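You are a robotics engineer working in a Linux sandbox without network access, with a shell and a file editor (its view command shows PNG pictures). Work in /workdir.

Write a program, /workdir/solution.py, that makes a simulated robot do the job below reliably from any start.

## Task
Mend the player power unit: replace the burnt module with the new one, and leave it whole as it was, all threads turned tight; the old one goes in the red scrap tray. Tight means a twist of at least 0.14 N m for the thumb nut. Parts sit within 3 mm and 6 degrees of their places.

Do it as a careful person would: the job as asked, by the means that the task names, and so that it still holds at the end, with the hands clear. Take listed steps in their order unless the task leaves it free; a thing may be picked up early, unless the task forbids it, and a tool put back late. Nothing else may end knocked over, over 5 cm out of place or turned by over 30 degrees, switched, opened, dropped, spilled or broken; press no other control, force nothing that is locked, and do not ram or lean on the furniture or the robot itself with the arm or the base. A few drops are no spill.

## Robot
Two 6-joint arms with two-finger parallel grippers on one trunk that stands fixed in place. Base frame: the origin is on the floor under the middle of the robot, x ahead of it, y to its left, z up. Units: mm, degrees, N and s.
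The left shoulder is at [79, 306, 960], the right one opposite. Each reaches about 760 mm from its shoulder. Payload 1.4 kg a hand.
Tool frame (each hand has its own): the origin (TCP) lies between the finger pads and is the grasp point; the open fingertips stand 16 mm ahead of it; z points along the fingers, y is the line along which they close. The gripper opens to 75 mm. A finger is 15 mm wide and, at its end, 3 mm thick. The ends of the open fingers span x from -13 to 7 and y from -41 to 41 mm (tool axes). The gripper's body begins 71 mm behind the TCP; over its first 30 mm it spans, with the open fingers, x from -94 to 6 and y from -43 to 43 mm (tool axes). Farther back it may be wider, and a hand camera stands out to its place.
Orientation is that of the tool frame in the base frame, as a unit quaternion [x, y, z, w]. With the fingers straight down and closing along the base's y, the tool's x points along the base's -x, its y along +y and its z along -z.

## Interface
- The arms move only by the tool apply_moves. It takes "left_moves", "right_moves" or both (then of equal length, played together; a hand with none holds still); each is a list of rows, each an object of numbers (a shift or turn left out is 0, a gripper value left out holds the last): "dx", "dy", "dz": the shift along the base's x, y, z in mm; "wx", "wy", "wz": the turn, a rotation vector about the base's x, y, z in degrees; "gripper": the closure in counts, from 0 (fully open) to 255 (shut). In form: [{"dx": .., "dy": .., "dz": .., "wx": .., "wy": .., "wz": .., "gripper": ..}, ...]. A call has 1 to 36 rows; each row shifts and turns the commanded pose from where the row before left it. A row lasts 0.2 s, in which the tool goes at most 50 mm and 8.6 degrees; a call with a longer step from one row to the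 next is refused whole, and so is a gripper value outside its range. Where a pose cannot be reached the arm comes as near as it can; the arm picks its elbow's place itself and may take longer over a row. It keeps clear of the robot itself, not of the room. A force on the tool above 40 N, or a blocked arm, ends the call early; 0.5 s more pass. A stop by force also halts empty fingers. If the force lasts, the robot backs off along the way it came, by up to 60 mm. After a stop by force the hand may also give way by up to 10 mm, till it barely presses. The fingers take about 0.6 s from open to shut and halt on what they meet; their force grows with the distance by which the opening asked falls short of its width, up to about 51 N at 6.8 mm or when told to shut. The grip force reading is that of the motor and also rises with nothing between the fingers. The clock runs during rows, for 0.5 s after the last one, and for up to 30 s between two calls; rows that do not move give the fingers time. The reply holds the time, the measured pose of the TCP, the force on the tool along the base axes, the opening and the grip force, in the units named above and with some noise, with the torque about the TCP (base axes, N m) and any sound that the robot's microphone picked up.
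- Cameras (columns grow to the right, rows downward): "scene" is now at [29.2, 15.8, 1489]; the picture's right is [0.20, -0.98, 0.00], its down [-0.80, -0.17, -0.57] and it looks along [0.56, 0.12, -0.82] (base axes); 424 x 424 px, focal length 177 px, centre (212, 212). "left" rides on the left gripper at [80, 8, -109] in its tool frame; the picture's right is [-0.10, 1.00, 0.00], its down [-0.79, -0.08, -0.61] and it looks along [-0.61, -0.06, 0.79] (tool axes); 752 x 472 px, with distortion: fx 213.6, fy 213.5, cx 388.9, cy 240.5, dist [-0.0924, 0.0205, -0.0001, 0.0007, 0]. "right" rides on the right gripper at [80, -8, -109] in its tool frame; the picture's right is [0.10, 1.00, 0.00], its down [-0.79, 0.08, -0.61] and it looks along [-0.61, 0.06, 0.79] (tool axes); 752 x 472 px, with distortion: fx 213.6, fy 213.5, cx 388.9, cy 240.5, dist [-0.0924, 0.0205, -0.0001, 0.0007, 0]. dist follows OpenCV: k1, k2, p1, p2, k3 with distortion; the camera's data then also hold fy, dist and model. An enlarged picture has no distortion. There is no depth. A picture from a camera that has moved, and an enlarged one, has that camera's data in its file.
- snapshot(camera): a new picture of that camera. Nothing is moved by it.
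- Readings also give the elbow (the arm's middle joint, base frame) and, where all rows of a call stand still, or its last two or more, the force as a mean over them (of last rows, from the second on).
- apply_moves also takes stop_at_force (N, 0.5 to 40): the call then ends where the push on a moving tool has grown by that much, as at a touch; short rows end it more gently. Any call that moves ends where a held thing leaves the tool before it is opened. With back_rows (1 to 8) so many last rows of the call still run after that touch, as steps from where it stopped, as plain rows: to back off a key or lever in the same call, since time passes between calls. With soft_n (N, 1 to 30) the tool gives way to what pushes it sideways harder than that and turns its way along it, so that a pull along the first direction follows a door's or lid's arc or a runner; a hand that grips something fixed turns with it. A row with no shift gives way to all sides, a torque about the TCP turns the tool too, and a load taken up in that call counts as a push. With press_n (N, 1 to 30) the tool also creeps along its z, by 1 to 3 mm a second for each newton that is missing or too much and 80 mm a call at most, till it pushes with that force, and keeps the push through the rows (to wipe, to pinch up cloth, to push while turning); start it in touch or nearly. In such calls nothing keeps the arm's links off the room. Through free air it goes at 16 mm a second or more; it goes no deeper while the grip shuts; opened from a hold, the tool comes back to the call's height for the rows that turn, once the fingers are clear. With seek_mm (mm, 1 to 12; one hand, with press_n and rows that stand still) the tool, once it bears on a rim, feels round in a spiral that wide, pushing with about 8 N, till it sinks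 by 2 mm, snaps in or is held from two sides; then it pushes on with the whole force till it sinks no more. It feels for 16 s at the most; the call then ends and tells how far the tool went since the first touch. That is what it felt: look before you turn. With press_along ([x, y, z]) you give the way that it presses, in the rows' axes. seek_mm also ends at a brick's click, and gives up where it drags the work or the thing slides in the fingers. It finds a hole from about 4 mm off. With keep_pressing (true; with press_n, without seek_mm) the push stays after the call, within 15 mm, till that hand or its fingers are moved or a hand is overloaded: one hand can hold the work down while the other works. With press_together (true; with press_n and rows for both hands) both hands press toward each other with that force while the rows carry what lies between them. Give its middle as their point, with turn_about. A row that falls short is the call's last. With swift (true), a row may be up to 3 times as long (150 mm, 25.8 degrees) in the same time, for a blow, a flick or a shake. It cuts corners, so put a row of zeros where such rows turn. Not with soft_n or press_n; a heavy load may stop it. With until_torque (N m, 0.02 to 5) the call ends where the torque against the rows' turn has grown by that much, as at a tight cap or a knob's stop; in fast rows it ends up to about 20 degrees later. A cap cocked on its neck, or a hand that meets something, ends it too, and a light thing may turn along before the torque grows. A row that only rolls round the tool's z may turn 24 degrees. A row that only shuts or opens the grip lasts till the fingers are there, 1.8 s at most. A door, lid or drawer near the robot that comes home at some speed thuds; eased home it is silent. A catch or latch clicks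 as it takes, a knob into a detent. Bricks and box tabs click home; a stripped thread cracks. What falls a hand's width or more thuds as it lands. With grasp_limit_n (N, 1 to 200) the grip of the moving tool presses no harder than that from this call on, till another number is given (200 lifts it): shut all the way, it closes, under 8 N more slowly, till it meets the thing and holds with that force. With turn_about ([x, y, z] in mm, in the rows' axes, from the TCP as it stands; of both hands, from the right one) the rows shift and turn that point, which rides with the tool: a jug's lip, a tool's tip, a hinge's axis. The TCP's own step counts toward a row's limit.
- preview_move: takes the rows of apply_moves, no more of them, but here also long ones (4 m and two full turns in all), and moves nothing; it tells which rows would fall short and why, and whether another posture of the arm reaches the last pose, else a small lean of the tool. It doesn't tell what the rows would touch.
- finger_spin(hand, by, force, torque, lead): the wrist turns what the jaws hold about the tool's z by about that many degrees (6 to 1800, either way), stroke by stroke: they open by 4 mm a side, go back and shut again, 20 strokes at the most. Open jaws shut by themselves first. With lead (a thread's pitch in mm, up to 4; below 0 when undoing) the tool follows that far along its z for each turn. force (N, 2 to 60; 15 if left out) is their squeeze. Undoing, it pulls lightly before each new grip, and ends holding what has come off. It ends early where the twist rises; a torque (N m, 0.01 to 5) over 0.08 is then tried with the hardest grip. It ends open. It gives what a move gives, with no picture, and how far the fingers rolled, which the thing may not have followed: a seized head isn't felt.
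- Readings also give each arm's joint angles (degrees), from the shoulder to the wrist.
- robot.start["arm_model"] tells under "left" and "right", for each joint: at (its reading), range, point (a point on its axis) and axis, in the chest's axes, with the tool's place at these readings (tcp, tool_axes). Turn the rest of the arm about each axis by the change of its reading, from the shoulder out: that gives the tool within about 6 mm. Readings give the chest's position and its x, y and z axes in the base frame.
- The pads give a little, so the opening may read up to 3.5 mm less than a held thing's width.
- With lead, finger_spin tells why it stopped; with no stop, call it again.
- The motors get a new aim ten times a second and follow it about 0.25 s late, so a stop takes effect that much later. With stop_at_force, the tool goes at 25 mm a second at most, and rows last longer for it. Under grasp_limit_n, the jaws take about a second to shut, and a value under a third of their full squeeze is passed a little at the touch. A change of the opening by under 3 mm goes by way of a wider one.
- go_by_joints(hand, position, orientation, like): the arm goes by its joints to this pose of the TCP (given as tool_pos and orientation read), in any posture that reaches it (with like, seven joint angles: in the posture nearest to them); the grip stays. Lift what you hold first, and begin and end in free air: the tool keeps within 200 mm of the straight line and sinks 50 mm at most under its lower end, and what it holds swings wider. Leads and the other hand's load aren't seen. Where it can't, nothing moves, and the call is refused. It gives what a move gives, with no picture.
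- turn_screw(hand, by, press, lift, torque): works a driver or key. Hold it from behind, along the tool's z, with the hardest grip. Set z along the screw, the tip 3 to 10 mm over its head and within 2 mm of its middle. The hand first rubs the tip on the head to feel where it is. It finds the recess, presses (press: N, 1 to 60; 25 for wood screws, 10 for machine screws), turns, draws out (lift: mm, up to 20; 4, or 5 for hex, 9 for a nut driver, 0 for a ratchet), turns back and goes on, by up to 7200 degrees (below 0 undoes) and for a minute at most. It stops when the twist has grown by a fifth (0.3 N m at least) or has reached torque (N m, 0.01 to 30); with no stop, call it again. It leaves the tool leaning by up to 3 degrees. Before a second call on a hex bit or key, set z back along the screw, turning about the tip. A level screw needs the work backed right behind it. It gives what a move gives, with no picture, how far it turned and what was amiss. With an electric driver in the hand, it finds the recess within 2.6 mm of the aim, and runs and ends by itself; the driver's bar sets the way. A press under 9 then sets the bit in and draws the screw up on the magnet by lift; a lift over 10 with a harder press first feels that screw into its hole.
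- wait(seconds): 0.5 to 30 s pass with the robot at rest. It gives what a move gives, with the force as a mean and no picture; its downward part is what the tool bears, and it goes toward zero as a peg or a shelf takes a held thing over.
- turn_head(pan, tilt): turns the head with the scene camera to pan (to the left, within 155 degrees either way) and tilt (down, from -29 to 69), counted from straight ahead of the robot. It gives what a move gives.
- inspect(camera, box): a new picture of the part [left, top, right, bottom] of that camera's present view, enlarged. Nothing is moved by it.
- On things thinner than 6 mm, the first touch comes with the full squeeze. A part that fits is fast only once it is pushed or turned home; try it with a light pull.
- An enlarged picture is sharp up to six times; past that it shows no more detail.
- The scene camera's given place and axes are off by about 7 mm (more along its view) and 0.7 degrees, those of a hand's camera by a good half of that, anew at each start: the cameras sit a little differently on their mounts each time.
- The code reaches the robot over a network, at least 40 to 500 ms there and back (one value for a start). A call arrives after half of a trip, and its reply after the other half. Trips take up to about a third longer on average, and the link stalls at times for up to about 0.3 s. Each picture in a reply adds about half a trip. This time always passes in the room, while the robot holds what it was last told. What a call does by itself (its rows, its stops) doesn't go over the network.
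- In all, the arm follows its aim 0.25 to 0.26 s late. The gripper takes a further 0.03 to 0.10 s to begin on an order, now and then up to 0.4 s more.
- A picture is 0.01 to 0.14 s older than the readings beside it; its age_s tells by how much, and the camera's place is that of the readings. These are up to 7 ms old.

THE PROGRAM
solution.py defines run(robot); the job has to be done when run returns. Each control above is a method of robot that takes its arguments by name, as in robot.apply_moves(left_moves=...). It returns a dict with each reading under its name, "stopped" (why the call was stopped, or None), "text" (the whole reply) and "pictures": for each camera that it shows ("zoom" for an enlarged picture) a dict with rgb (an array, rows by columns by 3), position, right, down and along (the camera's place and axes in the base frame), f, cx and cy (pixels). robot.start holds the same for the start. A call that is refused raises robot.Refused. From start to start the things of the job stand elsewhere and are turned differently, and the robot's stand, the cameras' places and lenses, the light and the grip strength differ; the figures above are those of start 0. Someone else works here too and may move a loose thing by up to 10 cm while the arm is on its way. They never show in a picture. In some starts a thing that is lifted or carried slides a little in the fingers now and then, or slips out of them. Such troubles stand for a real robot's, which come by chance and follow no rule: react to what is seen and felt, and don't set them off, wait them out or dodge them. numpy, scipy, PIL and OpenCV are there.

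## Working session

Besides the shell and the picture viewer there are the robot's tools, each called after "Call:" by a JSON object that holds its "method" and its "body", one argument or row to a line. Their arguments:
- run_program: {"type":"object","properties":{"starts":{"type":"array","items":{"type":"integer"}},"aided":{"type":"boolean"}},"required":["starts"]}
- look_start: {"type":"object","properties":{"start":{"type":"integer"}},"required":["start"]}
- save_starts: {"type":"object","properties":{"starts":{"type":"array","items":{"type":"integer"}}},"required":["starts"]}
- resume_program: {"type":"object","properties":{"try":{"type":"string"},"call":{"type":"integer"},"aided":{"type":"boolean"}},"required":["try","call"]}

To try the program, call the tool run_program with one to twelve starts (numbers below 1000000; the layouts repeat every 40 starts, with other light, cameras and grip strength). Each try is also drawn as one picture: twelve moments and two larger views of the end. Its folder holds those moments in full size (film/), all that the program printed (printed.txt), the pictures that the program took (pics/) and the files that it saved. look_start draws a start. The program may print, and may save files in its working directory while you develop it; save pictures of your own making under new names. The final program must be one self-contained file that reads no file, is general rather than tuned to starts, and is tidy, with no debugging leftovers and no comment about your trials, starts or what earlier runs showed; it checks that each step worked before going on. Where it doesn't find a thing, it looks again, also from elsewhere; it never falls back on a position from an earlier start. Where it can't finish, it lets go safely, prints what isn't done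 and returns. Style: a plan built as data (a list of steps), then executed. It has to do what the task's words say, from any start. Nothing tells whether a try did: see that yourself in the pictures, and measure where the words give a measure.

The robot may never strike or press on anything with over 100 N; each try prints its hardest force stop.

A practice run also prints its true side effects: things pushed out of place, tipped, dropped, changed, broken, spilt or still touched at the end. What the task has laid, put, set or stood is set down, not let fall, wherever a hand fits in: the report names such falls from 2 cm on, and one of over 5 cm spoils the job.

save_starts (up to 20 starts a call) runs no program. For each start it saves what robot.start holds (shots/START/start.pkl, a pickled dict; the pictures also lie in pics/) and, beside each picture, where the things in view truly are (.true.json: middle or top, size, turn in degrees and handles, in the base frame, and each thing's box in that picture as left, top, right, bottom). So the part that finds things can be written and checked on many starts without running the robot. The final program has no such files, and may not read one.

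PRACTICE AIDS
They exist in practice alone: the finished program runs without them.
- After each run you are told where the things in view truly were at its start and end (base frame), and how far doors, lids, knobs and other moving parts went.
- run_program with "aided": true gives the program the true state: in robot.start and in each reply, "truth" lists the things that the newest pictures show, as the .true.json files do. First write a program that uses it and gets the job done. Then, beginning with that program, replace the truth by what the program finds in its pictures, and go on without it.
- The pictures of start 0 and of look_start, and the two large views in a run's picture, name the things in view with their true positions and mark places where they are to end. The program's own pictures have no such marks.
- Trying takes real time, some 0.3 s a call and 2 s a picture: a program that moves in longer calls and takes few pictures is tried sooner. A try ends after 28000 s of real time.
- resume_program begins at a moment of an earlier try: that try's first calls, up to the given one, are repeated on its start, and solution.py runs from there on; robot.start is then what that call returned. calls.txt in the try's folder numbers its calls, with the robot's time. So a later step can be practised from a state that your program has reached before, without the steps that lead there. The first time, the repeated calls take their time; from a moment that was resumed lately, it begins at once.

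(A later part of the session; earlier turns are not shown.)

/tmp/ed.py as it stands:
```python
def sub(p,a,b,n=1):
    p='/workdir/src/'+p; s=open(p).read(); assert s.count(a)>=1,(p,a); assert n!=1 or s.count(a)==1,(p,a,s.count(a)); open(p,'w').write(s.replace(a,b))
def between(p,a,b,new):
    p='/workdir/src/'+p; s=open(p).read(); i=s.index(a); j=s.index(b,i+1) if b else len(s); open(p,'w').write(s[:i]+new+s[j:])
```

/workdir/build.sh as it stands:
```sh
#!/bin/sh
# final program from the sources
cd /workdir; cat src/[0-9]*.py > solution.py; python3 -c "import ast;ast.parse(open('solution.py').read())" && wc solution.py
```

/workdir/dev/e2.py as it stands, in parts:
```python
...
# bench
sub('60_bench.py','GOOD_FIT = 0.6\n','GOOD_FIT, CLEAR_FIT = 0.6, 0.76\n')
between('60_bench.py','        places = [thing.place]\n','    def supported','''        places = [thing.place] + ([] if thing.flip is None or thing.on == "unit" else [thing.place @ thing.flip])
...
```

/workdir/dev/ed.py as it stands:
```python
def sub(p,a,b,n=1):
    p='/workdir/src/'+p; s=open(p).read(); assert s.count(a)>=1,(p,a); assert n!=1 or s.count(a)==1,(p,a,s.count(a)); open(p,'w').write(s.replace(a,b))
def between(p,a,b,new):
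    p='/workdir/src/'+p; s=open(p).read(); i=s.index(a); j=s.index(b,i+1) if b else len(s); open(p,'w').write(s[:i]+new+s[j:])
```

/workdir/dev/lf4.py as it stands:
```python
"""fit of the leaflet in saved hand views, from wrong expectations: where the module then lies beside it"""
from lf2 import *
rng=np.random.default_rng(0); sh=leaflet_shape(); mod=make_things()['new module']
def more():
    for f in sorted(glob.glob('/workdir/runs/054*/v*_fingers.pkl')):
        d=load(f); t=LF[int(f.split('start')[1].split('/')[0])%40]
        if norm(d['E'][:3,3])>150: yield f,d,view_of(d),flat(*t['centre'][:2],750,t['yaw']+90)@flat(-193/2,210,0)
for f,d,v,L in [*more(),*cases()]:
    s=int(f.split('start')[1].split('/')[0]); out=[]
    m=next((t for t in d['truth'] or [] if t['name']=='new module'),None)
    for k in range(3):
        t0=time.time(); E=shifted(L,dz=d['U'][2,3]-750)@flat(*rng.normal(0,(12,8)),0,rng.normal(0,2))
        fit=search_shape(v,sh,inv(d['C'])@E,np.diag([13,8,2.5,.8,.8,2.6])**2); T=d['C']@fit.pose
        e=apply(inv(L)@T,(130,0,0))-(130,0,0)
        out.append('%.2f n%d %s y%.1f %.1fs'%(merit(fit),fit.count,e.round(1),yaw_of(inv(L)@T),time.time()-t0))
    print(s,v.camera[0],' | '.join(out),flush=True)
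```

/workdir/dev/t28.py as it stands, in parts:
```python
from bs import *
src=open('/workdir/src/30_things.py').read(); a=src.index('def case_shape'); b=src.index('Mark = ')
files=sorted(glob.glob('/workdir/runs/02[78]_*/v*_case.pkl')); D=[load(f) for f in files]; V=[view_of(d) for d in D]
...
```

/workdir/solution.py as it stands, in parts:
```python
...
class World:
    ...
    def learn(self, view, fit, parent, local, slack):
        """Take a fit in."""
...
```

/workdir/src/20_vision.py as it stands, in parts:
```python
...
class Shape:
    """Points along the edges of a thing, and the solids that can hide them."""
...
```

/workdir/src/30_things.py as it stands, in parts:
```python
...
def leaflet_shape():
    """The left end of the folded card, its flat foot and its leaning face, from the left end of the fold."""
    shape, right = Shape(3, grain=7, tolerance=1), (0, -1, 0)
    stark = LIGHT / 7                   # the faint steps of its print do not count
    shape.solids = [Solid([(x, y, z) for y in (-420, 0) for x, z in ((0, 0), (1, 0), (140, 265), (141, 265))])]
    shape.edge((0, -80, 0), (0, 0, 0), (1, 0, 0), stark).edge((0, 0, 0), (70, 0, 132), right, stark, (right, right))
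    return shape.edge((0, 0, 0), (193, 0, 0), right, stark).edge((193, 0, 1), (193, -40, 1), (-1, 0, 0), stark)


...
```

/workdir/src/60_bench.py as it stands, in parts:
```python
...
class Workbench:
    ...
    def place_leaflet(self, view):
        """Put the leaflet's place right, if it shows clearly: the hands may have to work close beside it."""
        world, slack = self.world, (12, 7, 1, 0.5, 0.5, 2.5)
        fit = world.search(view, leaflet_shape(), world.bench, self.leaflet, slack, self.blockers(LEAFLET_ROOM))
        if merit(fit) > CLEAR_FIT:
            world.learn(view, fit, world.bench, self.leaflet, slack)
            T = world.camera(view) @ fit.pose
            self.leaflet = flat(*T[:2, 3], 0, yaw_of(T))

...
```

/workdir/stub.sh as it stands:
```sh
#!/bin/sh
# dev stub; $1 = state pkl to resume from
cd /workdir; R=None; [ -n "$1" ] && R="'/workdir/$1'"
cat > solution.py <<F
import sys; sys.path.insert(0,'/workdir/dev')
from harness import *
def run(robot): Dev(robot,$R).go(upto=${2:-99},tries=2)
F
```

View /workdir/v.png

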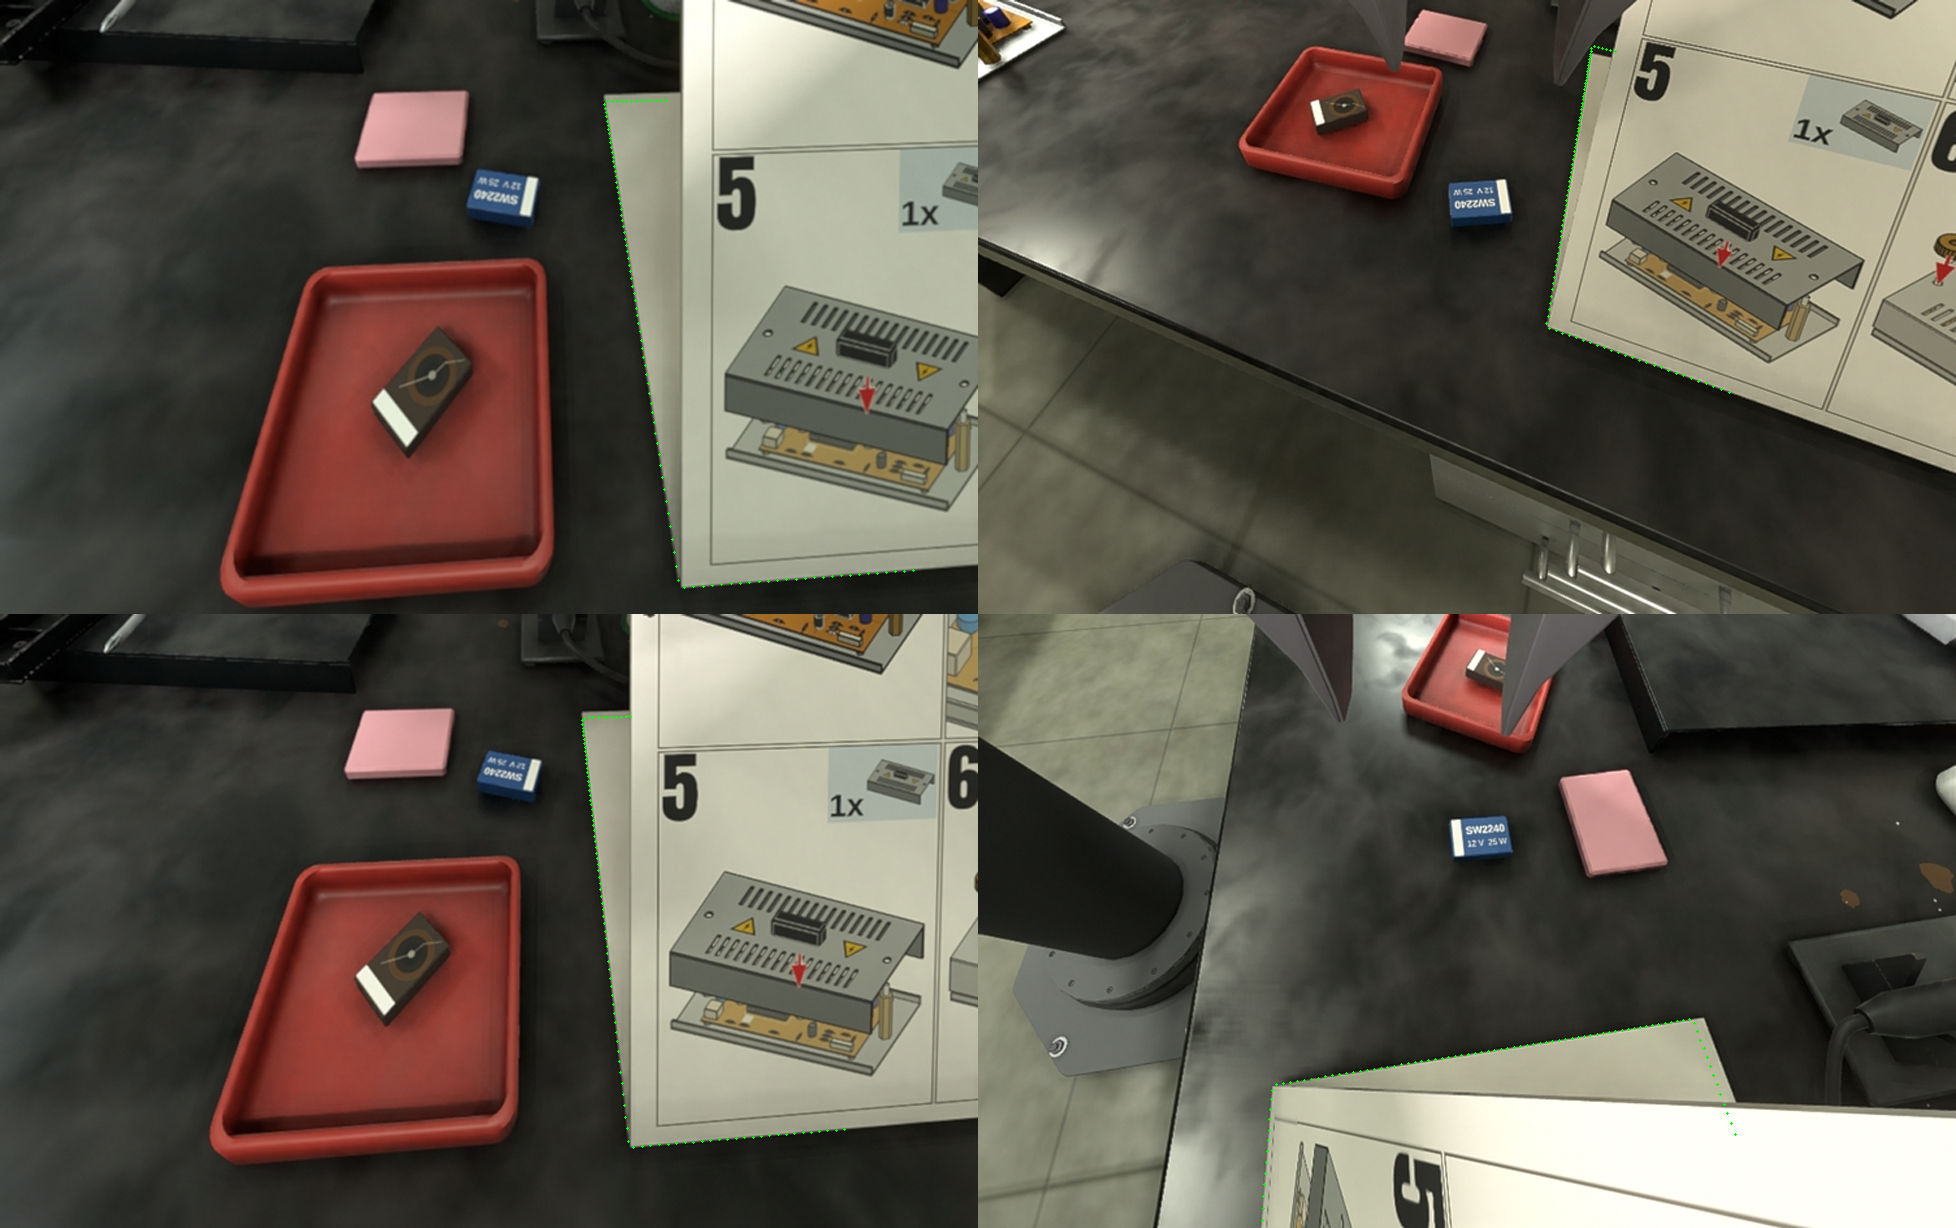

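```bash
cd /workdir/dev && python3 - <<'E'
from ed import *
sub('30_things.py','Shape(3, grain=7, tolerance=1), (0, -1, 0)','Shape(3, grain=6, tolerance=1, big=True), (0, -1, 0)')
E
python3 lf4.py
```

```text
206 s 0.91 n103 [1.8 5.9 5.4] y-0.2 0.2s | 0.91 n103 [1.8 5.9 5.4] y-0.2 0.2s | 0.91 n103 [2.1 5.8 5.2] y-0.5 0.2s
206 l 0.76 n103 [ 0.7 -8.2 11.3] y-1.4 0.2s | 0.77 n103 [ 0.7 -8.  11.3] y-1.4 0.2s | 0.76 n103 [ 0.7 -8.2 11.3] y-1.4 0.2s
206 s 0.91 n103 [-1.9  6.3  0.7] y-0.3 0.2s | 0.91 n103 [-1.8  6.2  0.3] y-0.0 0.2s | 0.91 n103 [-1.7  6.2  0.4] y-0.3 0.2s
206 r 0.90 n91 [-0.7  4.4  3.4] y-0.4 0.2s | 0.90 n91 [-0.7  4.4  3.4] y-0.4 0.2s | 0.90 n91 [-0.4  4.4  3.2] y-0.4 0.2s
206 r 0.91 n103 [-0.3  4.1  3.3] y-0.6 0.2s | 0.91 n103 [-0.1  4.1  3. ] y-0.5 0.2s | 0.91 n103 [-0.2  4.1  3.2] y-0.6 0.2s
206 r 0.90 n103 [1.1 4.9 4.3] y-0.5 0.2s | 0.90 n103 [1.1 4.8 4.1] y-0.5 0.2s | 0.90 n103 [1.1 4.9 4.3] y-0.5 0.2s
41 s 0.91 n103 [-7.   3.3  1.8] y0.5 0.2s | 0.91 n103 [-6.7  3.1  1.3] y0.4 0.2s | 0.91 n103 [-7.   3.3  1.6] y0.7 0.2s
41 l 0.61 n103 [-17.3  24.9  -5.5] y-0.4 0.3s | 0.35 n103 [18.2 32.6 -0.2] y2.4 0.2s | 0.61 n103 [-17.8  25.6  -4.8] y-0.2 0.2s
41 s 0.91 n103 [ 2.3 -0.8  7.4] y0.2 0.2s | 0.91 n103 [ 2.1 -0.8  7.8] y0.2 0.2s | 0.91 n103 [ 2.3 -0.8  7.8] y-0.1 0.2s
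41 l 0.88 n103 [ 3.3 -5.6  7.9] y-0.8 0.2s | 0.88 n103 [ 3.3 -5.6  7.9] y-0.7 0.2s | 0.88 n103 [ 3.2 -5.7  7.9] y-0.7 0.2s
41 l 0.75 n103 [ 2.7 -3.3  3.4] y-1.4 0.2s | 0.75 n103 [ 2.5 -4.   3.6] y-0.9 0.2s | 0.74 n103 [ 2.6 -6.1  3.3] y-1.4 0.2s
15 r 0.00 n0 [-46.9  23.6   0.4] y3.6 0.0s | 0.16 n22 [ 16.6 -16.   -0.9] y1.0 0.1s | 0.21 n19 [ 12.3 -20.   -1.3] y0.1 0.0s
25 r 0.71 n41 [-17.4   1.6  -4.1] y1.2 0.2s | 0.71 n42 [-14.8   1.5  -6. ] y1.2 0.2s | 0.71 n42 [-14.2   1.5  -6.4] y1.2 0.2s
11 r 0.83 n68 [ 3.1  6.  -1.7] y1.0 0.2s | 0.83 n68 [ 3.2  6.  -1.7] y1.0 0.2s | 0.63 n62 [-17.2   5.7  -1.4] y1.0 0.2s
25 r 0.71 n42 [-16.8   1.   -5.7] y0.8 0.2s | 0.71 n42 [-16.4   1.   -6. ] y0.8 0.2s | 0.71 n42 [-15.    0.9  -6.9] y0.8 0.2s
55 r 0.00 n0 [-17.4  32.2   0.6] y4.1 0.0s | 0.00 n0 [-58.5  26.6   0.7] y2.3 0.0s | 0.00 n0 [-24.5  20.7   0.6] y2.5 0.0s
53 r 0.90 n103 [-1.  -0.7  7.9] y-0.8 0.2s | 0.90 n103 [-1.  -0.8  7.9] y-0.8 0.3s | 0.90 n103 [-1.  -0.8  7.9] y-0.8 0.3s
45 r 0.87 n90 [-3.3  0.9  2.5] y1.3 0.3s | 0.87 n90 [-3.3  0.9  2.5] y1.3 0.3s | 0.87 n90 [-3.3  0.9  2.6] y1.3 0.2s
49 r 0.79 n57 [-5.6  4.2 -2.8] y0.9 0.2s | 0.81 n56 [-5.   4.2 -3.3] y0.8 0.2s | 0.82 n57 [-3.6  4.1 -4.4] y0.8 0.2s
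53 r 0.91 n103 [1.8 0.4 8.4] y-0.2 0.2s | 0.91 n103 [1.8 0.4 8.4] y-0.2 0.2s | 0.91 n103 [1.8 0.4 8.4] y-0.2 0.2s
60 r 0.88 n96 [-4.5  2.3 -5.9] y0.8 0.2s | 0.88 n96 [-4.5  2.3 -5.9] y0.8 0.2s | 0.88 n96 [-4.5  2.3 -5.8] y0.8 0.2s
69 r 0.82 n45 [-3.5  1.3 -1. ] y0.3 0.2s | 0.82 n45 [-2.3  1.3 -2. ] y0.3 0.2s | 0.82 n45 [-1.9  1.3 -2.4] y0.3 0.2s
78 r 0.85 n95 [-3.5 -5.3  3.1] y0.3 0.2s | 0.85 n95 [-3.5 -5.3  3. ] y0.3 0.2s | 0.85 n95 [-3.5 -5.3  3. ] y0.3 0.2s
40 r 0.88 n72 [ 5.5 -6.2 -2.9] y-0.2 0.2s | 0.88 n72 [ 5.5 -6.4 -3. ] y-0.4 0.2s | 0.88 n72 [ 5.5 -6.4 -2.8] y-0.3 0.2s
41 r 0.90 n92 [ 14.2 -10.3   5. ] y-0.8 0.2s | 0.90 n92 [ 14.3 -10.3   4.8] y-0.8 0.2s | 0.90 n92 [ 14.2 -10.3   5.1] y-0.8 0.2s
44 r 0.87 n100 [14.9 -1.6 -5.2] y0.5 0.2s | 0.87 n100 [14.9 -1.6 -5.2] y0.5 0.2s | 0.87 n100 [14.8 -1.6 -5. ] y0.5 0.2s
65 r 0.78 n54 [ 4.5  3.9 -3.4] y1.1 0.2s | 0.78 n54 [ 4.7  3.9 -3.7] y1.1 0.2s | 0.78 n54 [ 6.   3.8 -4.9] y1.1 0.2s
86 r 0.89 n98 [ 1.7 -2.7  1.5] y-0.1 0.2s | 0.89 n98 [ 1.7 -2.7  1.5] y-0.2 0.2s | 0.89 n98 [ 1.7 -2.7  1.4] y-0.1 0.2s
95 r 0.00 n0 [-16.8  12.4  -1.8] y3.4 0.0s | 0.00 n0 [-19.   12.   -1.8] y2.1 0.0s | 0.00 n0 [-39.   32.8  -1.6] y0.3 0.0s
63 r 0.89 n101 [10.6 -4.9  6.2] y-0.1 0.3s | 0.89 n101 [10.6 -4.9  6.2] y-0.1 0.3s | 0.89 n101 [10.6 -4.9  6.2] y-0.1 0.2s
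2035 r 0.90 n103 [ 8.3 -8.3 -2. ] y-0.9 0.2s | 0.90 n103 [ 8.3 -8.3 -2. ] y-0.9 0.2s | 0.90 n103 [ 8.3 -8.3 -2. ] y-0.9 0.2s
2037 r 0.69 n90 [-5.4 -5.4 -2. ] y0.9 0.3s | 0.53 n86 [ 20.9 -29.7  -2.3] y-7.9 0.3s | 0.69 n90 [-5.4 -5.4 -2.2] y0.9 0.3s
206 r 0.74 n59 [-7.7  4.9  0.8] y-0.7 0.2s | 0.73 n56 [-17.2   5.    0.8] y-0.7 0.2s | 0.74 n58 [-11.5   5.    0.8] y-0.7 0.2s
41 l 0.86 n64 [ 6.  -7.6  3.3] y-1.2 0.1s | 0.86 n64 [ 5.3 -6.5  4.2] y-1.4 0.1s | 0.51 n47 [-45.4  -5.2   4.3] y-1.3 0.2s
```

```bash
cd /workdir/dev && python3 - <<'E'
from ed import *
sub('60_bench.py','''            world.learn(view, fit, world.bench, self.leaflet, slack)
''','''            if view.camera in self.arms:
                world.learn(view, fit, world.bench, self.leaflet, slack)
''')
E
cd /workdir && ./build.sh && python3 dev/lint.py; ./stub.sh; cat solution.py; df -h /workdir | tail -1
```

```text
  2413  14540 120799 solution.py
undefined set()
import sys; sys.path.insert(0,'/workdir/dev')
from harness import *
def run(robot): Dev(robot,None).go(upto=99,tries=2)
/dev/vda        252G  9.2G   72G  12% /
```

Call:
{"method": "run_program", "body": {
  "starts": [561,604,645,686,731,773,820,863,905,949,994,1038],
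  "aided": true
}}

```text
start 561: the program ran to its end; ended at 1418 s after 837 calls; force stops 0; side effects: none; picture: runs/055_start561/film.png
truly, at the start (base frame, mm): power unit case middle [401.0, 130.0, 780.0], turned -71.0 degrees; heat sink middle [389.0, 147.0, 781.0], turned -71.0 degrees; vented cover middle [401.0, 130.0, 793.0], turned -71.0 degrees; new module middle [479.0, -115.0, 757.0], turned -117.0 degrees; thumb nut middle [376.0, 204.0, 809.0], turned -71.0 degrees; thumb nut middle [426.0, 56.0, 809.0], turned -71.0 degrees; red scrap tray top [369.0, -72.0, 754.0], turned -71.0 degrees; scrap tray middle [369.0, -72.0, 760.0], turned -71.0 degrees; parts pad middle [465.0, -55.0, 754.0], turned -90.0 degrees; power unit leaflet middle [373.0, -362.0, 883.0], turned -92.0 degrees; soldering iron middle [618.0, -155.0, 789.0], turned 0.0 degrees; solder reel middle [586.0, -228.0, 761.0], turned 0.0 degrees; player front panel middle [672.0, 172.0, 789.0], turned -5.0 degrees; iron stand middle [629.0, -155.0, 779.0], turned -90.0 degrees; large cross screwdriver middle [624.0, 126.0, 795.0], turned -178.0 degrees
truly, at the end (base frame, mm): power unit case middle [396.0, 134.0, 780.0], turned -70.0 degrees; heat sink middle [384.0, 150.0, 781.0], turned -69.0 degrees; vented cover middle [396.0, 135.0, 793.0], turned -70.0 degrees; new module middle [383.0, 151.0, 771.0], turned -69.0 degrees; heat sink clamp middle [383.0, 151.0, 789.0], turned -70.0 degrees; thumb nut middle [369.0, 207.0, 809.0], turned 64.0 degrees; thumb nut middle [423.0, 61.0, 809.0], turned 159.0 degrees; burnt module middle [375.0, -78.0, 761.0], turned -49.0 degrees; red scrap tray top [371.0, -74.0, 754.0], turned -71.0 degrees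; power unit leaflet middle [373.0, -362.0, 883.0], turned -92.0 degrees; scrap tray middle [371.0, -74.0, 760.0], turned -71.0 degrees
truly, parts that move: pump release button slides from 0 (shut) to 2 (open) mm: -0 at the start, -0 to -0 on the way, -0 at the end; pump plunger slides from 0 (shut) to 36 (open) mm: -0 at the start, -0 to -0 on the way, -0 at the end; tweezers leg turns from 0 (shut) to 4 (open) degrees: -0 at the start, -0 to -0 on the way, -0 at the end; narrow ribbon cable turns from -12 (shut) to 80 (open) degrees: 2 at the start, 2 to 2 on the way, 2 at the end; wide ribbon cable turns from -12 (shut) to 80 (open) degrees: -0 at the start, -0 to -0 on the way, -0 at the end
screw_on right nut: the right nut does not show where it lay
screw_on left nut: the left nut does not show on its stud
reached step 16 1417.8 #837

start 604: the program ran to its end; ended at 1123 s after 715 calls; force stops 0; side effects: none; picture: runs/055_start604/film.png
truly, at the start (base frame, mm): power unit case middle [479.0, 111.0, 780.0], turned -123.0 degrees; vented cover middle [479.0, 111.0, 793.0], turned -123.0 degrees; new module middle [572.0, -168.0, 757.0], turned 180.0 degrees; thumb nut middle [522.0, 176.0, 809.0], turned -123.0 degrees; thumb nut middle [437.0, 46.0, 809.0], turned -123.0 degrees; red scrap tray top [467.0, -128.0, 754.0], turned -66.0 degrees; scrap tray middle [467.0, -128.0, 760.0], turned -66.0 degrees; parts pad middle [565.0, -105.0, 754.0], turned -90.0 degrees
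truly, at the end (base frame, mm): power unit case middle [474.0, 113.0, 780.0], turned -125.0 degrees; heat sink middle [480.0, 133.0, 781.0], turned -124.0 degrees; vented cover middle [474.0, 113.0, 793.0], turned -126.0 degrees; new module middle [480.0, 133.0, 771.0], turned -125.0 degrees; heat sink clamp middle [480.0, 133.0, 789.0], turned -126.0 degrees; thumb nut middle [519.0, 177.0, 809.0], turned -125.0 degrees; thumb nut middle [428.0, 50.0, 809.0], turned 89.0 degrees; burnt module middle [463.0, -116.0, 761.0], turned -46.0 degrees; red scrap tray top [467.0, -129.0, 754.0], turned -66.0 degrees; power unit leaflet middle [489.0, -425.0, 883.0], turned -90.0 degrees; scrap tray middle [467.0, -129.0, 760.0], turned -66.0 degrees
truly, parts that move: meter dial turns from 0 (shut) to 180 (open) degrees: 90 at the start, 90 to 90 on the way, 90 at the end; pump release button slides from 0 (shut) to 2 (open) mm: -0 at the start, -0 to -0 on the way, -0 at the end; pump plunger slides from 0 (shut) to 36 (open) mm: -0 at the start, -0 to -0 on the way, -0 at the end; narrow ribbon cable turns from -12 (shut) to 80 (open) degrees: 2 at the start, 2 to 2 on the way, 2 at the end; tweezers leg turns from 0 (shut) to 4 (open) degrees: -0 at the start, -0 to -0 on the way, -0 at the end; wide ribbon cable turns from -12 (shut) to 80 (open) degrees: -0 at the start, -0 to -0 on the way, -0 at the end
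take_off clamp: the right arm stopped in row 3 (right hand): the arm was blocked (hand on something outside); the commanded pose is now the measured one
fit new module: the new module does not show where it lay
fit new module: the new module has moved in the fingers
fit new module: the new module has moved in the fingers
reached step 16 1123.2 #715

start 645: the program ran to its end; ended at 1247 s after 677 calls; force stops 0; side effects: none; picture: runs/055_start645/film.png
truly, at the start (base frame, mm): power unit case middle [395.0, 135.0, 780.0], turned -99.0 degrees; vented cover middle [395.0, 135.0, 793.0], turned -99.0 degrees; new module middle [496.0, -90.0, 757.0], turned 46.0 degrees; thumb nut middle [407.0, 212.0, 809.0], turned -99.0 degrees; thumb nut middle [382.0, 58.0, 809.0], turned -99.0 degrees; red scrap tray top [365.0, -46.0, 754.0], turned -121.0 degrees; scrap tray middle [365.0, -46.0, 760.0], turned -121.0 degrees; parts pad middle [465.0, -55.0, 754.0], turned -90.0 degrees; power unit leaflet middle [382.0, -354.0, 883.0], turned -93.0 degrees; soldering iron middle [618.0, -155.0, 789.0], turned 0.0 degrees; solder reel middle [586.0, -228.0, 761.0], turned 0.0 degrees; player front panel middle [672.0, 172.0, 789.0], turned -5.0 degrees; iron stand middle [629.0, -155.0, 779.0], turned -90.0 degrees; large cross screwdriver middle [624.0, 126.0, 795.0], turned -178.0 degrees
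truly, at the end (base frame, mm): power unit case middle [396.0, 128.0, 780.0], turned -100.0 degrees; heat sink middle [394.0, 148.0, 781.0], turned -99.0 degrees; vented cover middle [395.0, 127.0, 793.0], turned -100.0 degrees; new module middle [393.0, 149.0, 771.0], turned -99.0 degrees; heat sink clamp middle [393.0, 149.0, 789.0], turned -100.0 degrees; thumb nut middle [409.0, 205.0, 809.0], turned 120.0 degrees; thumb nut middle [383.0, 51.0, 809.0], turned 134.0 degrees; burnt module middle [373.0, -48.0, 761.0], turned -49.0 degrees; red scrap tray top [365.0, -47.0, 754.0], turned -121.0 degrees; power unit leaflet middle [382.0, -354.0, 883.0], turned -93.0 degrees; scrap tray middle [365.0, -47.0, 760.0], turned -121.0 degrees
truly, parts that move: tweezers leg turns from 0 (shut) to 4 (open) degrees: -0 at the start, -0 to -0 on the way, -0 at the end; meter dial turns from 0 (shut) to 180 (open) degrees: 90 at the start, 90 to 90 on the way, 90 at the end; pump release button slides from 0 (shut) to 2 (open) mm: -0 at the start, -0 to -0 on the way, -0 at the end; pump plunger slides from 0 (shut) to 36 (open) mm: -0 at the start, -0 to -0 on the way, -0 at the end; narrow ribbon cable turns from -12 (shut) to 80 (open) degrees: 2 at the start, 2 to 2 on the way, 2 at the end; wide ribbon cable turns from -12 (shut) to 80 (open) degrees: -0 at the start, -0 to -0 on the way, -0 at the end
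reached step 16 1247.0 #677

start 686: the program ran to its end; ended at 1105 s after 733 calls; force stops 0; side effects: none; picture: runs/055_start686/film.png
truly, at the start (base frame, mm): power unit case middle [486.0, 116.0, 780.0], turned -107.0 degrees; heat sink middle [486.0, 137.0, 781.0], turned -107.0 degrees; vented cover middle [486.0, 116.0, 793.0], turned -107.0 degrees; new module middle [544.0, -161.0, 757.0], turned -145.0 degrees; thumb nut middle [508.0, 191.0, 809.0], turned -107.0 degrees; red scrap tray top [440.0, -125.0, 754.0], turned -90.0 degrees; scrap tray middle [440.0, -125.0, 760.0], turned -90.0 degrees; parts pad middle [565.0, -105.0, 754.0], turned -90.0 degrees; power unit leaflet middle [474.0, -406.0, 883.0], turned -90.0 degrees; soldering iron middle [718.0, -205.0, 789.0], turned 0.0 degrees
truly, at the end (base frame, mm): power unit case middle [485.0, 118.0, 780.0], turned -107.0 degrees; heat sink middle [485.0, 138.0, 781.0], turned -107.0 degrees; vented cover middle [485.0, 117.0, 793.0], turned -107.0 degrees; new module middle [485.0, 138.0, 771.0], turned -107.0 degrees; heat sink clamp middle [485.0, 138.0, 789.0], turned -107.0 degrees; thumb nut middle [508.0, 192.0, 809.0], turned 137.0 degrees; thumb nut middle [462.0, 43.0, 809.0], turned -112.0 degrees; burnt module middle [443.0, -126.0, 761.0], turned -68.0 degrees; red scrap tray top [441.0, -126.0, 754.0], turned -90.0 degrees; power unit leaflet middle [474.0, -406.0, 883.0], turned -90.0 degrees; scrap tray middle [441.0, -126.0, 760.0], turned -90.0 degrees
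truly, parts that move: tweezers leg turns from 0 (shut) to 4 (open) degrees: -0 at the start, -0 to -0 on the way, -0 at the end; pump release button slides from 0 (shut) to 2 (open) mm: -0 at the start, -0 to -0 on the way, -0 at the end; pump plunger slides from 0 (shut) to 36 (open) mm: -0 at the start, -0 to -0 on the way, -0 at the end; narrow ribbon cable turns from -12 (shut) to 80 (open) degrees: 2 at the start, 2 to 2 on the way, 2 at the end; wide ribbon cable turns from -12 (shut) to 80 (open) degrees: -0 at the start, -0 to -0 on the way, -0 at the end
fit new module: the new module is not where it was taken to be
fit heat sink: the heat sink does not lie flat on its seat
reached step 16 1105.3 #733

start 731: the program ran to its end; ended at 1083 s after 719 calls; force stops 0; side effects: none; picture: runs/055_start731/film.png
truly, at the start (base frame, mm): power unit case middle [454.0, -6.0, 780.0], turned -88.0 degrees; heat sink middle [447.0, 14.0, 781.0], turned -88.0 degrees; vented cover middle [454.0, -6.0, 793.0], turned -88.0 degrees; new module middle [464.0, -190.0, 757.0], turned -71.0 degrees; thumb nut middle [450.0, 72.0, 809.0], turned -88.0 degrees; thumb nut middle [457.0, -84.0, 809.0], turned -88.0 degrees; red scrap tray top [390.0, -175.0, 754.0], turned -90.0 degrees; scrap tray middle [390.0, -175.0, 760.0], turned -90.0 degrees; parts pad middle [515.0, -155.0, 754.0], turned -90.0 degrees; power unit leaflet middle [432.0, -463.0, 883.0], turned -87.0 degrees; soldering iron middle [667.0, -255.0, 789.0], turned 0.0 degrees; solder reel middle [636.0, -328.0, 761.0], turned 0.0 degrees; iron stand middle [679.0, -255.0, 779.0], turned -90.0 degrees; iron cord middle [640.0, -422.0, 755.0]; player front panel middle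 [722.0, 72.0, 789.0], turned -5.0 degrees
truly, at the end (base frame, mm): power unit case middle [452.0, -4.0, 780.0], turned -88.0 degrees; heat sink middle [445.0, 16.0, 781.0], turned -88.0 degrees; vented cover middle [452.0, -4.0, 793.0], turned -88.0 degrees; new module middle [445.0, 16.0, 771.0], turned -88.0 degrees; heat sink clamp middle [445.0, 16.0, 789.0], turned -88.0 degrees; thumb nut middle [449.0, 74.0, 809.0], turned 138.0 degrees; thumb nut middle [455.0, -82.0, 809.0], turned -102.0 degrees; burnt module middle [393.0, -178.0, 761.0], turned -54.0 degrees; red scrap tray top [390.0, -175.0, 754.0], turned -90.0 degrees; power unit leaflet middle [432.0, -463.0, 883.0], turned -87.0 degrees; scrap tray middle [390.0, -175.0, 760.0], turned -90.0 degrees; parts pad middle [515.0, -155.0, 754.0], turned -90.0 degrees
truly, parts that move: tweezers leg turns from 0 (shut) to 4 (open) degrees: -0 at the start, -0 to -0 on the way, -0 at the end; narrow ribbon cable turns from -12 (shut) to 80 (open) degrees: 2 at the start, 2 to 2 on the way, 2 at the end; pump release button slides from 0 (shut) to 2 (open) mm: -0 at the start, -0 to -0 on the way, -0 at the end; pump plunger slides from 0 (shut) to 36 (open) mm: -0 at the start, -0 to -0 on the way, -0 at the end; wide ribbon cable turns from -12 (shut) to 80 (open) degrees: -0 at the start, -0 to -0 on the way, -0 at the end
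reached step 16 1082.6 #719

start 773: the program ran to its end; ended at 1087 s after 795 calls; force stops 0; side effects: none; picture: runs/055_start773/film.png
truly, at the start (base frame, mm): power unit case middle [537.0, 145.0, 780.0], turned -116.0 degrees; vented cover middle [537.0, 145.0, 793.0], turned -116.0 degrees; new module middle [569.0, -106.0, 757.0], turned 78.0 degrees; thumb nut middle [571.0, 215.0, 809.0], turned -116.0 degrees; thumb nut middle [503.0, 75.0, 809.0], turned -116.0 degrees; red scrap tray top [490.0, -75.0, 754.0], turned -90.0 degrees; scrap tray middle [490.0, -75.0, 760.0], turned -90.0 degrees; parts pad middle [615.0, -55.0, 754.0], turned -90.0 degrees; power unit leaflet middle [539.0, -375.0, 883.0], turned -90.0 degrees
truly, at the end (base frame, mm): power unit case middle [533.0, 148.0, 780.0], turned -116.0 degrees; heat sink middle [537.0, 169.0, 781.0], turned -116.0 degrees; vented cover middle [534.0, 148.0, 793.0], turned -116.0 degrees; new module middle [537.0, 169.0, 771.0], turned -116.0 degrees; heat sink clamp middle [537.0, 169.0, 789.0], turned -116.0 degrees; thumb nut middle [568.0, 218.0, 809.0], turned -128.0 degrees; thumb nut middle [499.0, 78.0, 809.0], turned -99.0 degrees; burnt module middle [493.0, -77.0, 761.0], turned -41.0 degrees; red scrap tray top [490.0, -75.0, 754.0], turned -90.0 degrees; power unit leaflet middle [539.0, -375.0, 883.0], turned -90.0 degrees
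truly, parts that move: pump release button slides from 0 (shut) to 2 (open) mm: -0 at the start, -0 to -0 on the way, -0 at the end; pump plunger slides from 0 (shut) to 36 (open) mm: -0 at the start, -0 to -0 on the way, -0 at the end; tweezers leg turns from 0 (shut) to 4 (open) degrees: -0 at the start, -0 to -0 on the way, -0 at the end; narrow ribbon cable turns from -12 (shut) to 80 (open) degrees: 2 at the start, 2 to 2 on the way, 2 at the end; top grey drawer unit drawer slides from 0 (shut) to 455 (open) mm: 0 at the start, 0 to 0 on the way, 0 at the end
fit new module: the new module is not where it was taken to be
reached step 16 1087.2 #795

start 820: the program ran to its end; ended at 979 s after 587 calls; force stops 0; side effects: none; picture: runs/055_start820/film.png
truly, at the start (base frame, mm): power unit case middle [488.0, 102.0, 780.0], turned -71.0 degrees; vented cover middle [488.0, 102.0, 793.0], turned -71.0 degrees; new module middle [438.0, -220.0, 757.0], turned 113.0 degrees; thumb nut middle [463.0, 176.0, 809.0], turned -71.0 degrees; thumb nut middle [513.0, 28.0, 809.0], turned -71.0 degrees; red scrap tray top [468.0, -124.0, 754.0], turned 95.0 degrees; scrap tray middle [468.0, -124.0, 760.0], turned 95.0 degrees; parts pad middle [565.0, -155.0, 754.0], turned -90.0 degrees
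truly, at the end (base frame, mm): power unit case middle [481.0, 103.0, 780.0], turned -73.0 degrees; heat sink middle [470.0, 120.0, 781.0], turned -73.0 degrees; vented cover middle [481.0, 102.0, 793.0], turned -73.0 degrees; new module middle [469.0, 120.0, 771.0], turned -73.0 degrees; heat sink clamp middle [469.0, 120.0, 789.0], turned -73.0 degrees; thumb nut middle [458.0, 178.0, 809.0], turned -78.0 degrees; thumb nut middle [504.0, 28.0, 809.0], turned -87.0 degrees; burnt module middle [463.0, -119.0, 761.0], turned -45.0 degrees; red scrap tray top [469.0, -125.0, 754.0], turned 95.0 degrees; power unit leaflet middle [489.0, -475.0, 883.0], turned -90.0 degrees; scrap tray middle [469.0, -125.0, 760.0], turned 95.0 degrees
truly, parts that move: meter dial turns from 0 (shut) to 180 (open) degrees: 90 at the start, 90 to 90 on the way, 90 at the end; narrow ribbon cable turns from -12 (shut) to 80 (open) degrees: 2 at the start, 2 to 2 on the way, 2 at the end; pump release button slides from 0 (shut) to 2 (open) mm: -0 at the start, -0 to -0 on the way, -0 at the end; pump plunger slides from 0 (shut) to 36 (open) mm: -0 at the start, -0 to -0 on the way, -0 at the end; wide ribbon cable turns from -12 (shut) to 80 (open) degrees: -0 at the start, -0 to -0 on the way, -0 at the end; tweezers leg turns from 0 (shut) to 4 (open) degrees: -0 at the start, -0 to -0 on the way, -0 at the end; top grey drawer unit drawer slides from 0 (shut) to 455 (open) mm: 0 at the start, 0 to 0 on the way, 0 at the end
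reached step 16 978.5 #587

start 863: the program ran to its end; ended at 1011 s after 748 calls; force stops 0; side effects: none; picture: runs/055_start863/film.png
truly, at the start (base frame, mm): power unit case middle [474.0, 182.0, 780.0], turned -39.0 degrees; vented cover middle [474.0, 182.0, 793.0], turned -39.0 degrees; new module middle [536.0, -120.0, 757.0], turned 75.0 degrees; thumb nut middle [414.0, 231.0, 809.0], turned -39.0 degrees; thumb nut middle [535.0, 133.0, 809.0], turned -39.0 degrees; red scrap tray top [440.0, -75.0, 754.0], turned -90.0 degrees; scrap tray middle [440.0, -75.0, 760.0], turned -90.0 degrees; parts pad middle [565.0, -55.0, 754.0], turned -90.0 degrees; power unit leaflet middle [489.0, -375.0, 883.0], turned -90.0 degrees
truly, at the end (base frame, mm): power unit case middle [470.0, 186.0, 780.0], turned -38.0 degrees; heat sink middle [451.0, 194.0, 781.0], turned -39.0 degrees; vented cover middle [470.0, 186.0, 793.0], turned -38.0 degrees; new module middle [450.0, 193.0, 771.0], turned -39.0 degrees; heat sink clamp middle [450.0, 193.0, 789.0], turned -39.0 degrees; thumb nut middle [409.0, 234.0, 809.0], turned -42.0 degrees; thumb nut middle [531.0, 137.0, 809.0], turned -26.0 degrees; burnt module middle [443.0, -77.0, 761.0], turned -43.0 degrees; red scrap tray top [440.0, -75.0, 754.0], turned -90.0 degrees; power unit leaflet middle [489.0, -376.0, 883.0], turned -90.0 degrees; scrap tray middle [440.0, -75.0, 760.0], turned -90.0 degrees
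truly, parts that move: tweezers leg turns from 0 (shut) to 4 (open) degrees: -0 at the start, -0 to -0 on the way, -0 at the end; pump release button slides from 0 (shut) to 2 (open) mm: -0 at the start, -0 to -0 on the way, -0 at the end; pump plunger slides from 0 (shut) to 36 (open) mm: -0 at the start, -0 to -0 on the way, -0 at the end; narrow ribbon cable turns from -12 (shut) to 80 (open) degrees: 2 at the start, 2 to 2 on the way, 2 at the end; top grey drawer unit drawer slides from 0 (shut) to 455 (open) mm: 0 at the start, 0 to 0 on the way, 0 at the end
take_off cover: the left arm stopped in row 16 (left hand): the held thing left the tool; the commanded pose is now the measured one
take_off cover: the cover has slipped out of the fingers
reached step 16 1011.2 #748

start 905: the program ran to its end; ended at 1295 s after 796 calls; force stops 0; side effects: pu module on the floor; picture: runs/055_start905/film.png
truly, at the start (base frame, mm): power unit case middle [414.0, 43.0, 780.0], turned -83.0 degrees; heat sink middle [405.0, 62.0, 781.0], turned -83.0 degrees; vented cover middle [414.0, 43.0, 793.0], turned -83.0 degrees; new module middle [542.0, -243.0, 760.0], turned -130.0 degrees; thumb nut middle [404.0, 121.0, 809.0], turned -83.0 degrees; thumb nut middle [424.0, -34.0, 809.0], turned -83.0 degrees; red scrap tray top [414.0, -193.0, 754.0], turned 51.0 degrees; scrap tray middle [414.0, -193.0, 760.0], turned 51.0 degrees; parts pad middle [514.0, -204.0, 754.0], turned -90.0 degrees; soldering iron middle [667.0, -305.0, 789.0], turned 0.0 degrees
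truly, at the end (base frame, mm): power unit case middle [408.0, 228.0, 780.0], turned -95.0 degrees; heat sink middle [491.0, 351.0, 756.0], turned 7.0 degrees; vented cover middle [423.0, 551.0, 777.0], turned -55.0 degrees; new module middle [-63.0, 326.0, 10.0], turned 24.0 degrees; heat sink clamp middle [386.0, 403.0, 759.0], turned 17.0 degrees; thumb nut middle [425.0, 374.0, 757.0], turned -133.0 degrees; thumb nut middle [460.0, 408.0, 757.0], turned -155.0 degrees; burnt module middle [419.0, -198.0, 761.0], turned -55.0 degrees; red scrap tray top [415.0, -194.0, 754.0], turned 52.0 degrees; pump release button middle [736.0, 417.0, 771.0], slid to -0.0 (shut 0.0, open 2.0); desoldering pump middle [720.0, 428.0, 759.0], turned -34.0 degrees; pump plunger middle [783.0, 385.0, 763.0], slid to -0.0 (shut 0.0, open 36.0); blown fuse middle [788.0, 319.0, 756.0], turned -14.0 degrees; tweezers leg middle [764.0, 259.0, 755.0], turned to -0.0 degrees (shut 0.0, open 4.0); blue thread tape middle [805.0, 479.0, 756.0], turned -90.0 degrees; switcher chip middle [818.0, 319.0, 756.0], turned -14.0 degrees
truly, parts that move: narrow ribbon cable turns from -12 (shut) to 80 (open) degrees: 2 at the start, 2 to 2 on the way, 2 at the end; wide ribbon cable turns from -12 (shut) to 80 (open) degrees: -0 at the start, -0 to -0 on the way, -0 at the end; pump release button slides from 0 (shut) to 2 (open) mm: -0 at the start, -0 to -0 on the way, -0 at the end; pump plunger slides from 0 (shut) to 36 (open) mm: -0 at the start, -0 to -0 on the way, -0 at the end; tweezers leg turns from 0 (shut) to 4 (open) degrees: -0 at the start, -0 to -0 on the way, -0 at the end
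fit new module: the new module is not where it was taken to be
fit new module: the new module is not where it was taken to be
fit new module: the new module is not to be found
fit new module: the new module is not to be found
fit new module: the new module is not to be found
fit new module: the new module is not to be found
fit new module: the new module is not to be found
fit new module: the new module is not to be found
fit new module: the new module is not to be found
fit new module: the new module is not to be found
fit new module: the new module is not to be found
fit new module: the new module is not to be found

start 949: the program ran to its end; ended at 871 s after 428 calls; force stops 0; side effects: cell green was pushed out of place; iron stand was pushed out of place; cell red was pushed out of place; spares tray was pushed out of place; picture: runs/055_start949/film.png
truly, at the start (base frame, mm): power unit case middle [436.0, 122.0, 780.0], turned -78.0 degrees; heat sink middle [426.0, 140.0, 781.0], turned -78.0 degrees; vented cover middle [436.0, 122.0, 793.0], turned -78.0 degrees; new module middle [533.0, -149.0, 760.0], turned 16.0 degrees; thumb nut middle [419.0, 198.0, 809.0], turned -78.0 degrees; thumb nut middle [453.0, 45.0, 809.0], turned -78.0 degrees; red scrap tray top [429.0, -64.0, 754.0], turned -92.0 degrees; scrap tray middle [429.0, -64.0, 760.0], turned -92.0 degrees; parts pad middle [515.0, -104.0, 754.0], turned -90.0 degrees; power unit leaflet middle [413.0, -401.0, 883.0], turned -91.0 degrees; soldering iron middle [667.0, -205.0, 789.0], turned 0.0 degrees
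truly, at the end (base frame, mm): power unit case middle [436.0, 211.0, 780.0], turned -96.0 degrees; heat sink middle [383.0, 484.0, 756.0], turned 30.0 degrees; vented cover middle [458.0, 538.0, 777.0], turned -59.0 degrees; new module middle [546.0, -137.0, 760.0], turned 0.0 degrees; heat sink clamp middle [415.0, 413.0, 759.0], turned -23.0 degrees; thumb nut middle [471.0, 357.0, 757.0], turned -55.0 degrees; thumb nut middle [421.0, 357.0, 757.0], turned -117.0 degrees; burnt module middle [432.0, -66.0, 761.0], turned -45.0 degrees; red scrap tray top [429.0, -64.0, 754.0], turned -92.0 degrees; power unit leaflet middle [467.0, -362.0, 883.0], turned -128.0 degrees; scrap tray middle [429.0, -64.0, 760.0], turned -92.0 degrees
truly, parts that move: tweezers leg turns from 0 (shut) to 4 (open) degrees: -0 at the start, -0 to -0 on the way, -0 at the end; meter dial turns from 0 (shut) to 180 (open) degrees: 90 at the start, 90 to 90 on the way, 90 at the end; pump release button slides from 0 (shut) to 2 (open) mm: -0 at the start, -0 to -0 on the way, -0 at the end; pump plunger slides from 0 (shut) to 36 (open) mm: -0 at the start, -0 to -0 on the way, -0 at the end; narrow ribbon cable turns from -12 (shut) to 80 (open) degrees: 2 at the start, 2 to 2 on the way, 2 at the end; wide ribbon cable turns from -12 (shut) to 80 (open) degrees: -0 at the start, -0 to -0 on the way, -0 at the end
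fit new module: the fingers do not get down to the new module
fit new module: the new module does not show where it lay
fit new module: the new module does not show where it lay
fit new module: the new module does not show where it lay
fit new module: the fingers do not get down to the new module
fit new module: the new module is not where it was taken to be
fit new module: the new module lies where neither hand can get at it
fit new module: there is no clear way for the right arm
fit new module: there is no clear way for the right arm
fit new module: the new module does not show where it lay
fit new module: the new module does not show where it lay
fit new module: the new module lies where neither hand can get at it

start 994: the program ran to its end; ended at 386 s after 222 calls; force stops 0; side effects: none; picture: runs/055_start994/film.png
truly, at the start (base frame, mm): power unit case middle [521.0, 98.0, 780.0], turned -88.0 degrees; heat sink middle [515.0, 118.0, 781.0], turned -88.0 degrees; vented cover middle [521.0, 98.0, 793.0], turned -88.0 degrees; new module middle [651.0, 7.0, 757.0], turned 101.0 degrees; thumb nut middle [519.0, 176.0, 809.0], turned -88.0 degrees; red scrap tray top [540.0, -75.0, 754.0], turned -90.0 degrees; scrap tray middle [540.0, -75.0, 760.0], turned -90.0 degrees; power unit leaflet middle [568.0, -359.0, 883.0], turned -92.0 degrees; parts pad middle [665.0, -55.0, 754.0], turned -90.0 degrees
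truly, at the end (base frame, mm): power unit case middle [506.0, 235.0, 780.0], turned -94.0 degrees; heat sink middle [466.0, -1.0, 756.0], turned -143.0 degrees; vented cover middle [517.0, 549.0, 777.0], turned -82.0 degrees; heat sink clamp middle [571.0, 371.0, 759.0], turned 47.0 degrees; thumb nut middle [522.0, 387.0, 757.0], turned 120.0 degrees; thumb nut middle [557.0, 425.0, 757.0], turned -13.0 degrees; burnt module middle [501.0, 256.0, 771.0], turned -94.0 degrees; red scrap tray top [540.0, -75.0, 754.0], turned -90.0 degrees; scrap tray middle [540.0, -75.0, 760.0], turned -90.0 degrees; soldering iron middle [818.0, -155.0, 789.0], turned 0.0 degrees; player front panel middle [872.0, 172.0, 789.0], turned -5.0 degrees; large cross screwdriver middle [824.0, 126.0, 795.0], turned -178.0 degrees; power unit leaflet middle [568.0, -359.0, 883.0], turned -92.0 degrees; iron stand middle [829.0, -155.0, 779.0], turned -90.0 degrees; player top cover middle [887.0, 80.0, 765.0], turned -95.0 degrees; steel rule middle [911.0, 279.0, 751.0], turned -172.0 degrees
truly, parts that move: tweezers leg turns from 0 (shut) to 4 (open) degrees: -0 at the start, -0 to -0 on the way, -0 at the end; pump release button slides from 0 (shut) to 2 (open) mm: -0 at the start, -0 to -0 on the way, -0 at the end; pump plunger slides from 0 (shut) to 36 (open) mm: -0 at the start, -0 to -0 on the way, -0 at the end
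take_off heat sink: there is no clear way for the right arm
take_off heat sink: there is no clear way for the right arm
take_off heat sink: there is no clear way for the right arm
take_off heat sink: there is no clear way for the right arm
take_off heat sink: there is no clear way for the right arm
take_off heat sink: there is no clear way for the right arm
take_off heat sink: there is no clear way for the right arm
take_off heat sink: there is no clear way for the right arm
take_off heat sink: there is no clear way for the right arm
take_off heat sink: there is no clear way for the right arm
take_off heat sink: there is no clear way for the right arm
take_off heat sink: there is no clear way for the right arm

start 1038: the program ran to its end; ended at 1080 s after 776 calls; force stops 0; side effects: none; picture: runs/055_start1038/film.png
truly, at the start (base frame, mm): power unit case middle [436.0, 130.0, 780.0], turned -89.0 degrees; heat sink middle [430.0, 150.0, 781.0], turned -89.0 degrees; vented cover middle [436.0, 130.0, 793.0], turned -89.0 degrees; new module middle [473.0, -117.0, 757.0], turned 153.0 degrees; thumb nut middle [435.0, 208.0, 809.0], turned -89.0 degrees; thumb nut middle [438.0, 52.0, 809.0], turned -89.0 degrees; red scrap tray top [390.0, -75.0, 754.0], turned -90.0 degrees; scrap tray middle [390.0, -75.0, 760.0], turned -90.0 degrees; parts pad middle [515.0, -55.0, 754.0], turned -90.0 degrees; power unit leaflet middle [427.0, -366.0, 883.0], turned -91.0 degrees; player front panel middle [722.0, 172.0, 789.0], turned -5.0 degrees; large cross screwdriver middle [674.0, 126.0, 795.0], turned -178.0 degrees; soldering iron middle [668.0, -155.0, 789.0], turned 0.0 degrees; player top cover middle [737.0, 80.0, 765.0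], turned -95.0 degrees
truly, at the end (base frame, mm): power unit case middle [436.0, 128.0, 780.0], turned -89.0 degrees; heat sink middle [430.0, 147.0, 781.0], turned -91.0 degrees; vented cover middle [436.0, 128.0, 793.0], turned -90.0 degrees; new module middle [430.0, 148.0, 771.0], turned -91.0 degrees; heat sink clamp middle [430.0, 148.0, 789.0], turned -90.0 degrees; thumb nut middle [435.0, 206.0, 809.0], turned 163.0 degrees; thumb nut middle [437.0, 50.0, 809.0], turned -90.0 degrees; burnt module middle [394.0, -73.0, 761.0], turned -48.0 degrees; red scrap tray top [390.0, -75.0, 754.0], turned -90.0 degrees; power unit leaflet middle [427.0, -366.0, 883.0], turned -91.0 degrees; scrap tray middle [390.0, -75.0, 760.0], turned -90.0 degrees
truly, parts that move: pump release button slides from 0 (shut) to 2 (open) mm: -0 at the start, -0 to -0 on the way, -0 at the end; pump plunger slides from 0 (shut) to 36 (open) mm: -0 at the start, -0 to -0 on the way, -0 at the end; tweezers leg turns from 0 (shut) to 4 (open) degrees: -0 at the start, -0 to -0 on the way, -0 at the end; narrow ribbon cable turns from -12 (shut) to 80 (open) degrees: 2 at the start, 2 to 2 on the way, 2 at the end; wide ribbon cable turns from -12 (shut) to 80 (open) degrees: -0 at the start, -0 to -0 on the way, -0 at the end
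fit cover: the cover does not show where it lay
fit cover: there is no clear way for the left arm
reached step 16 1080.1 #776
```

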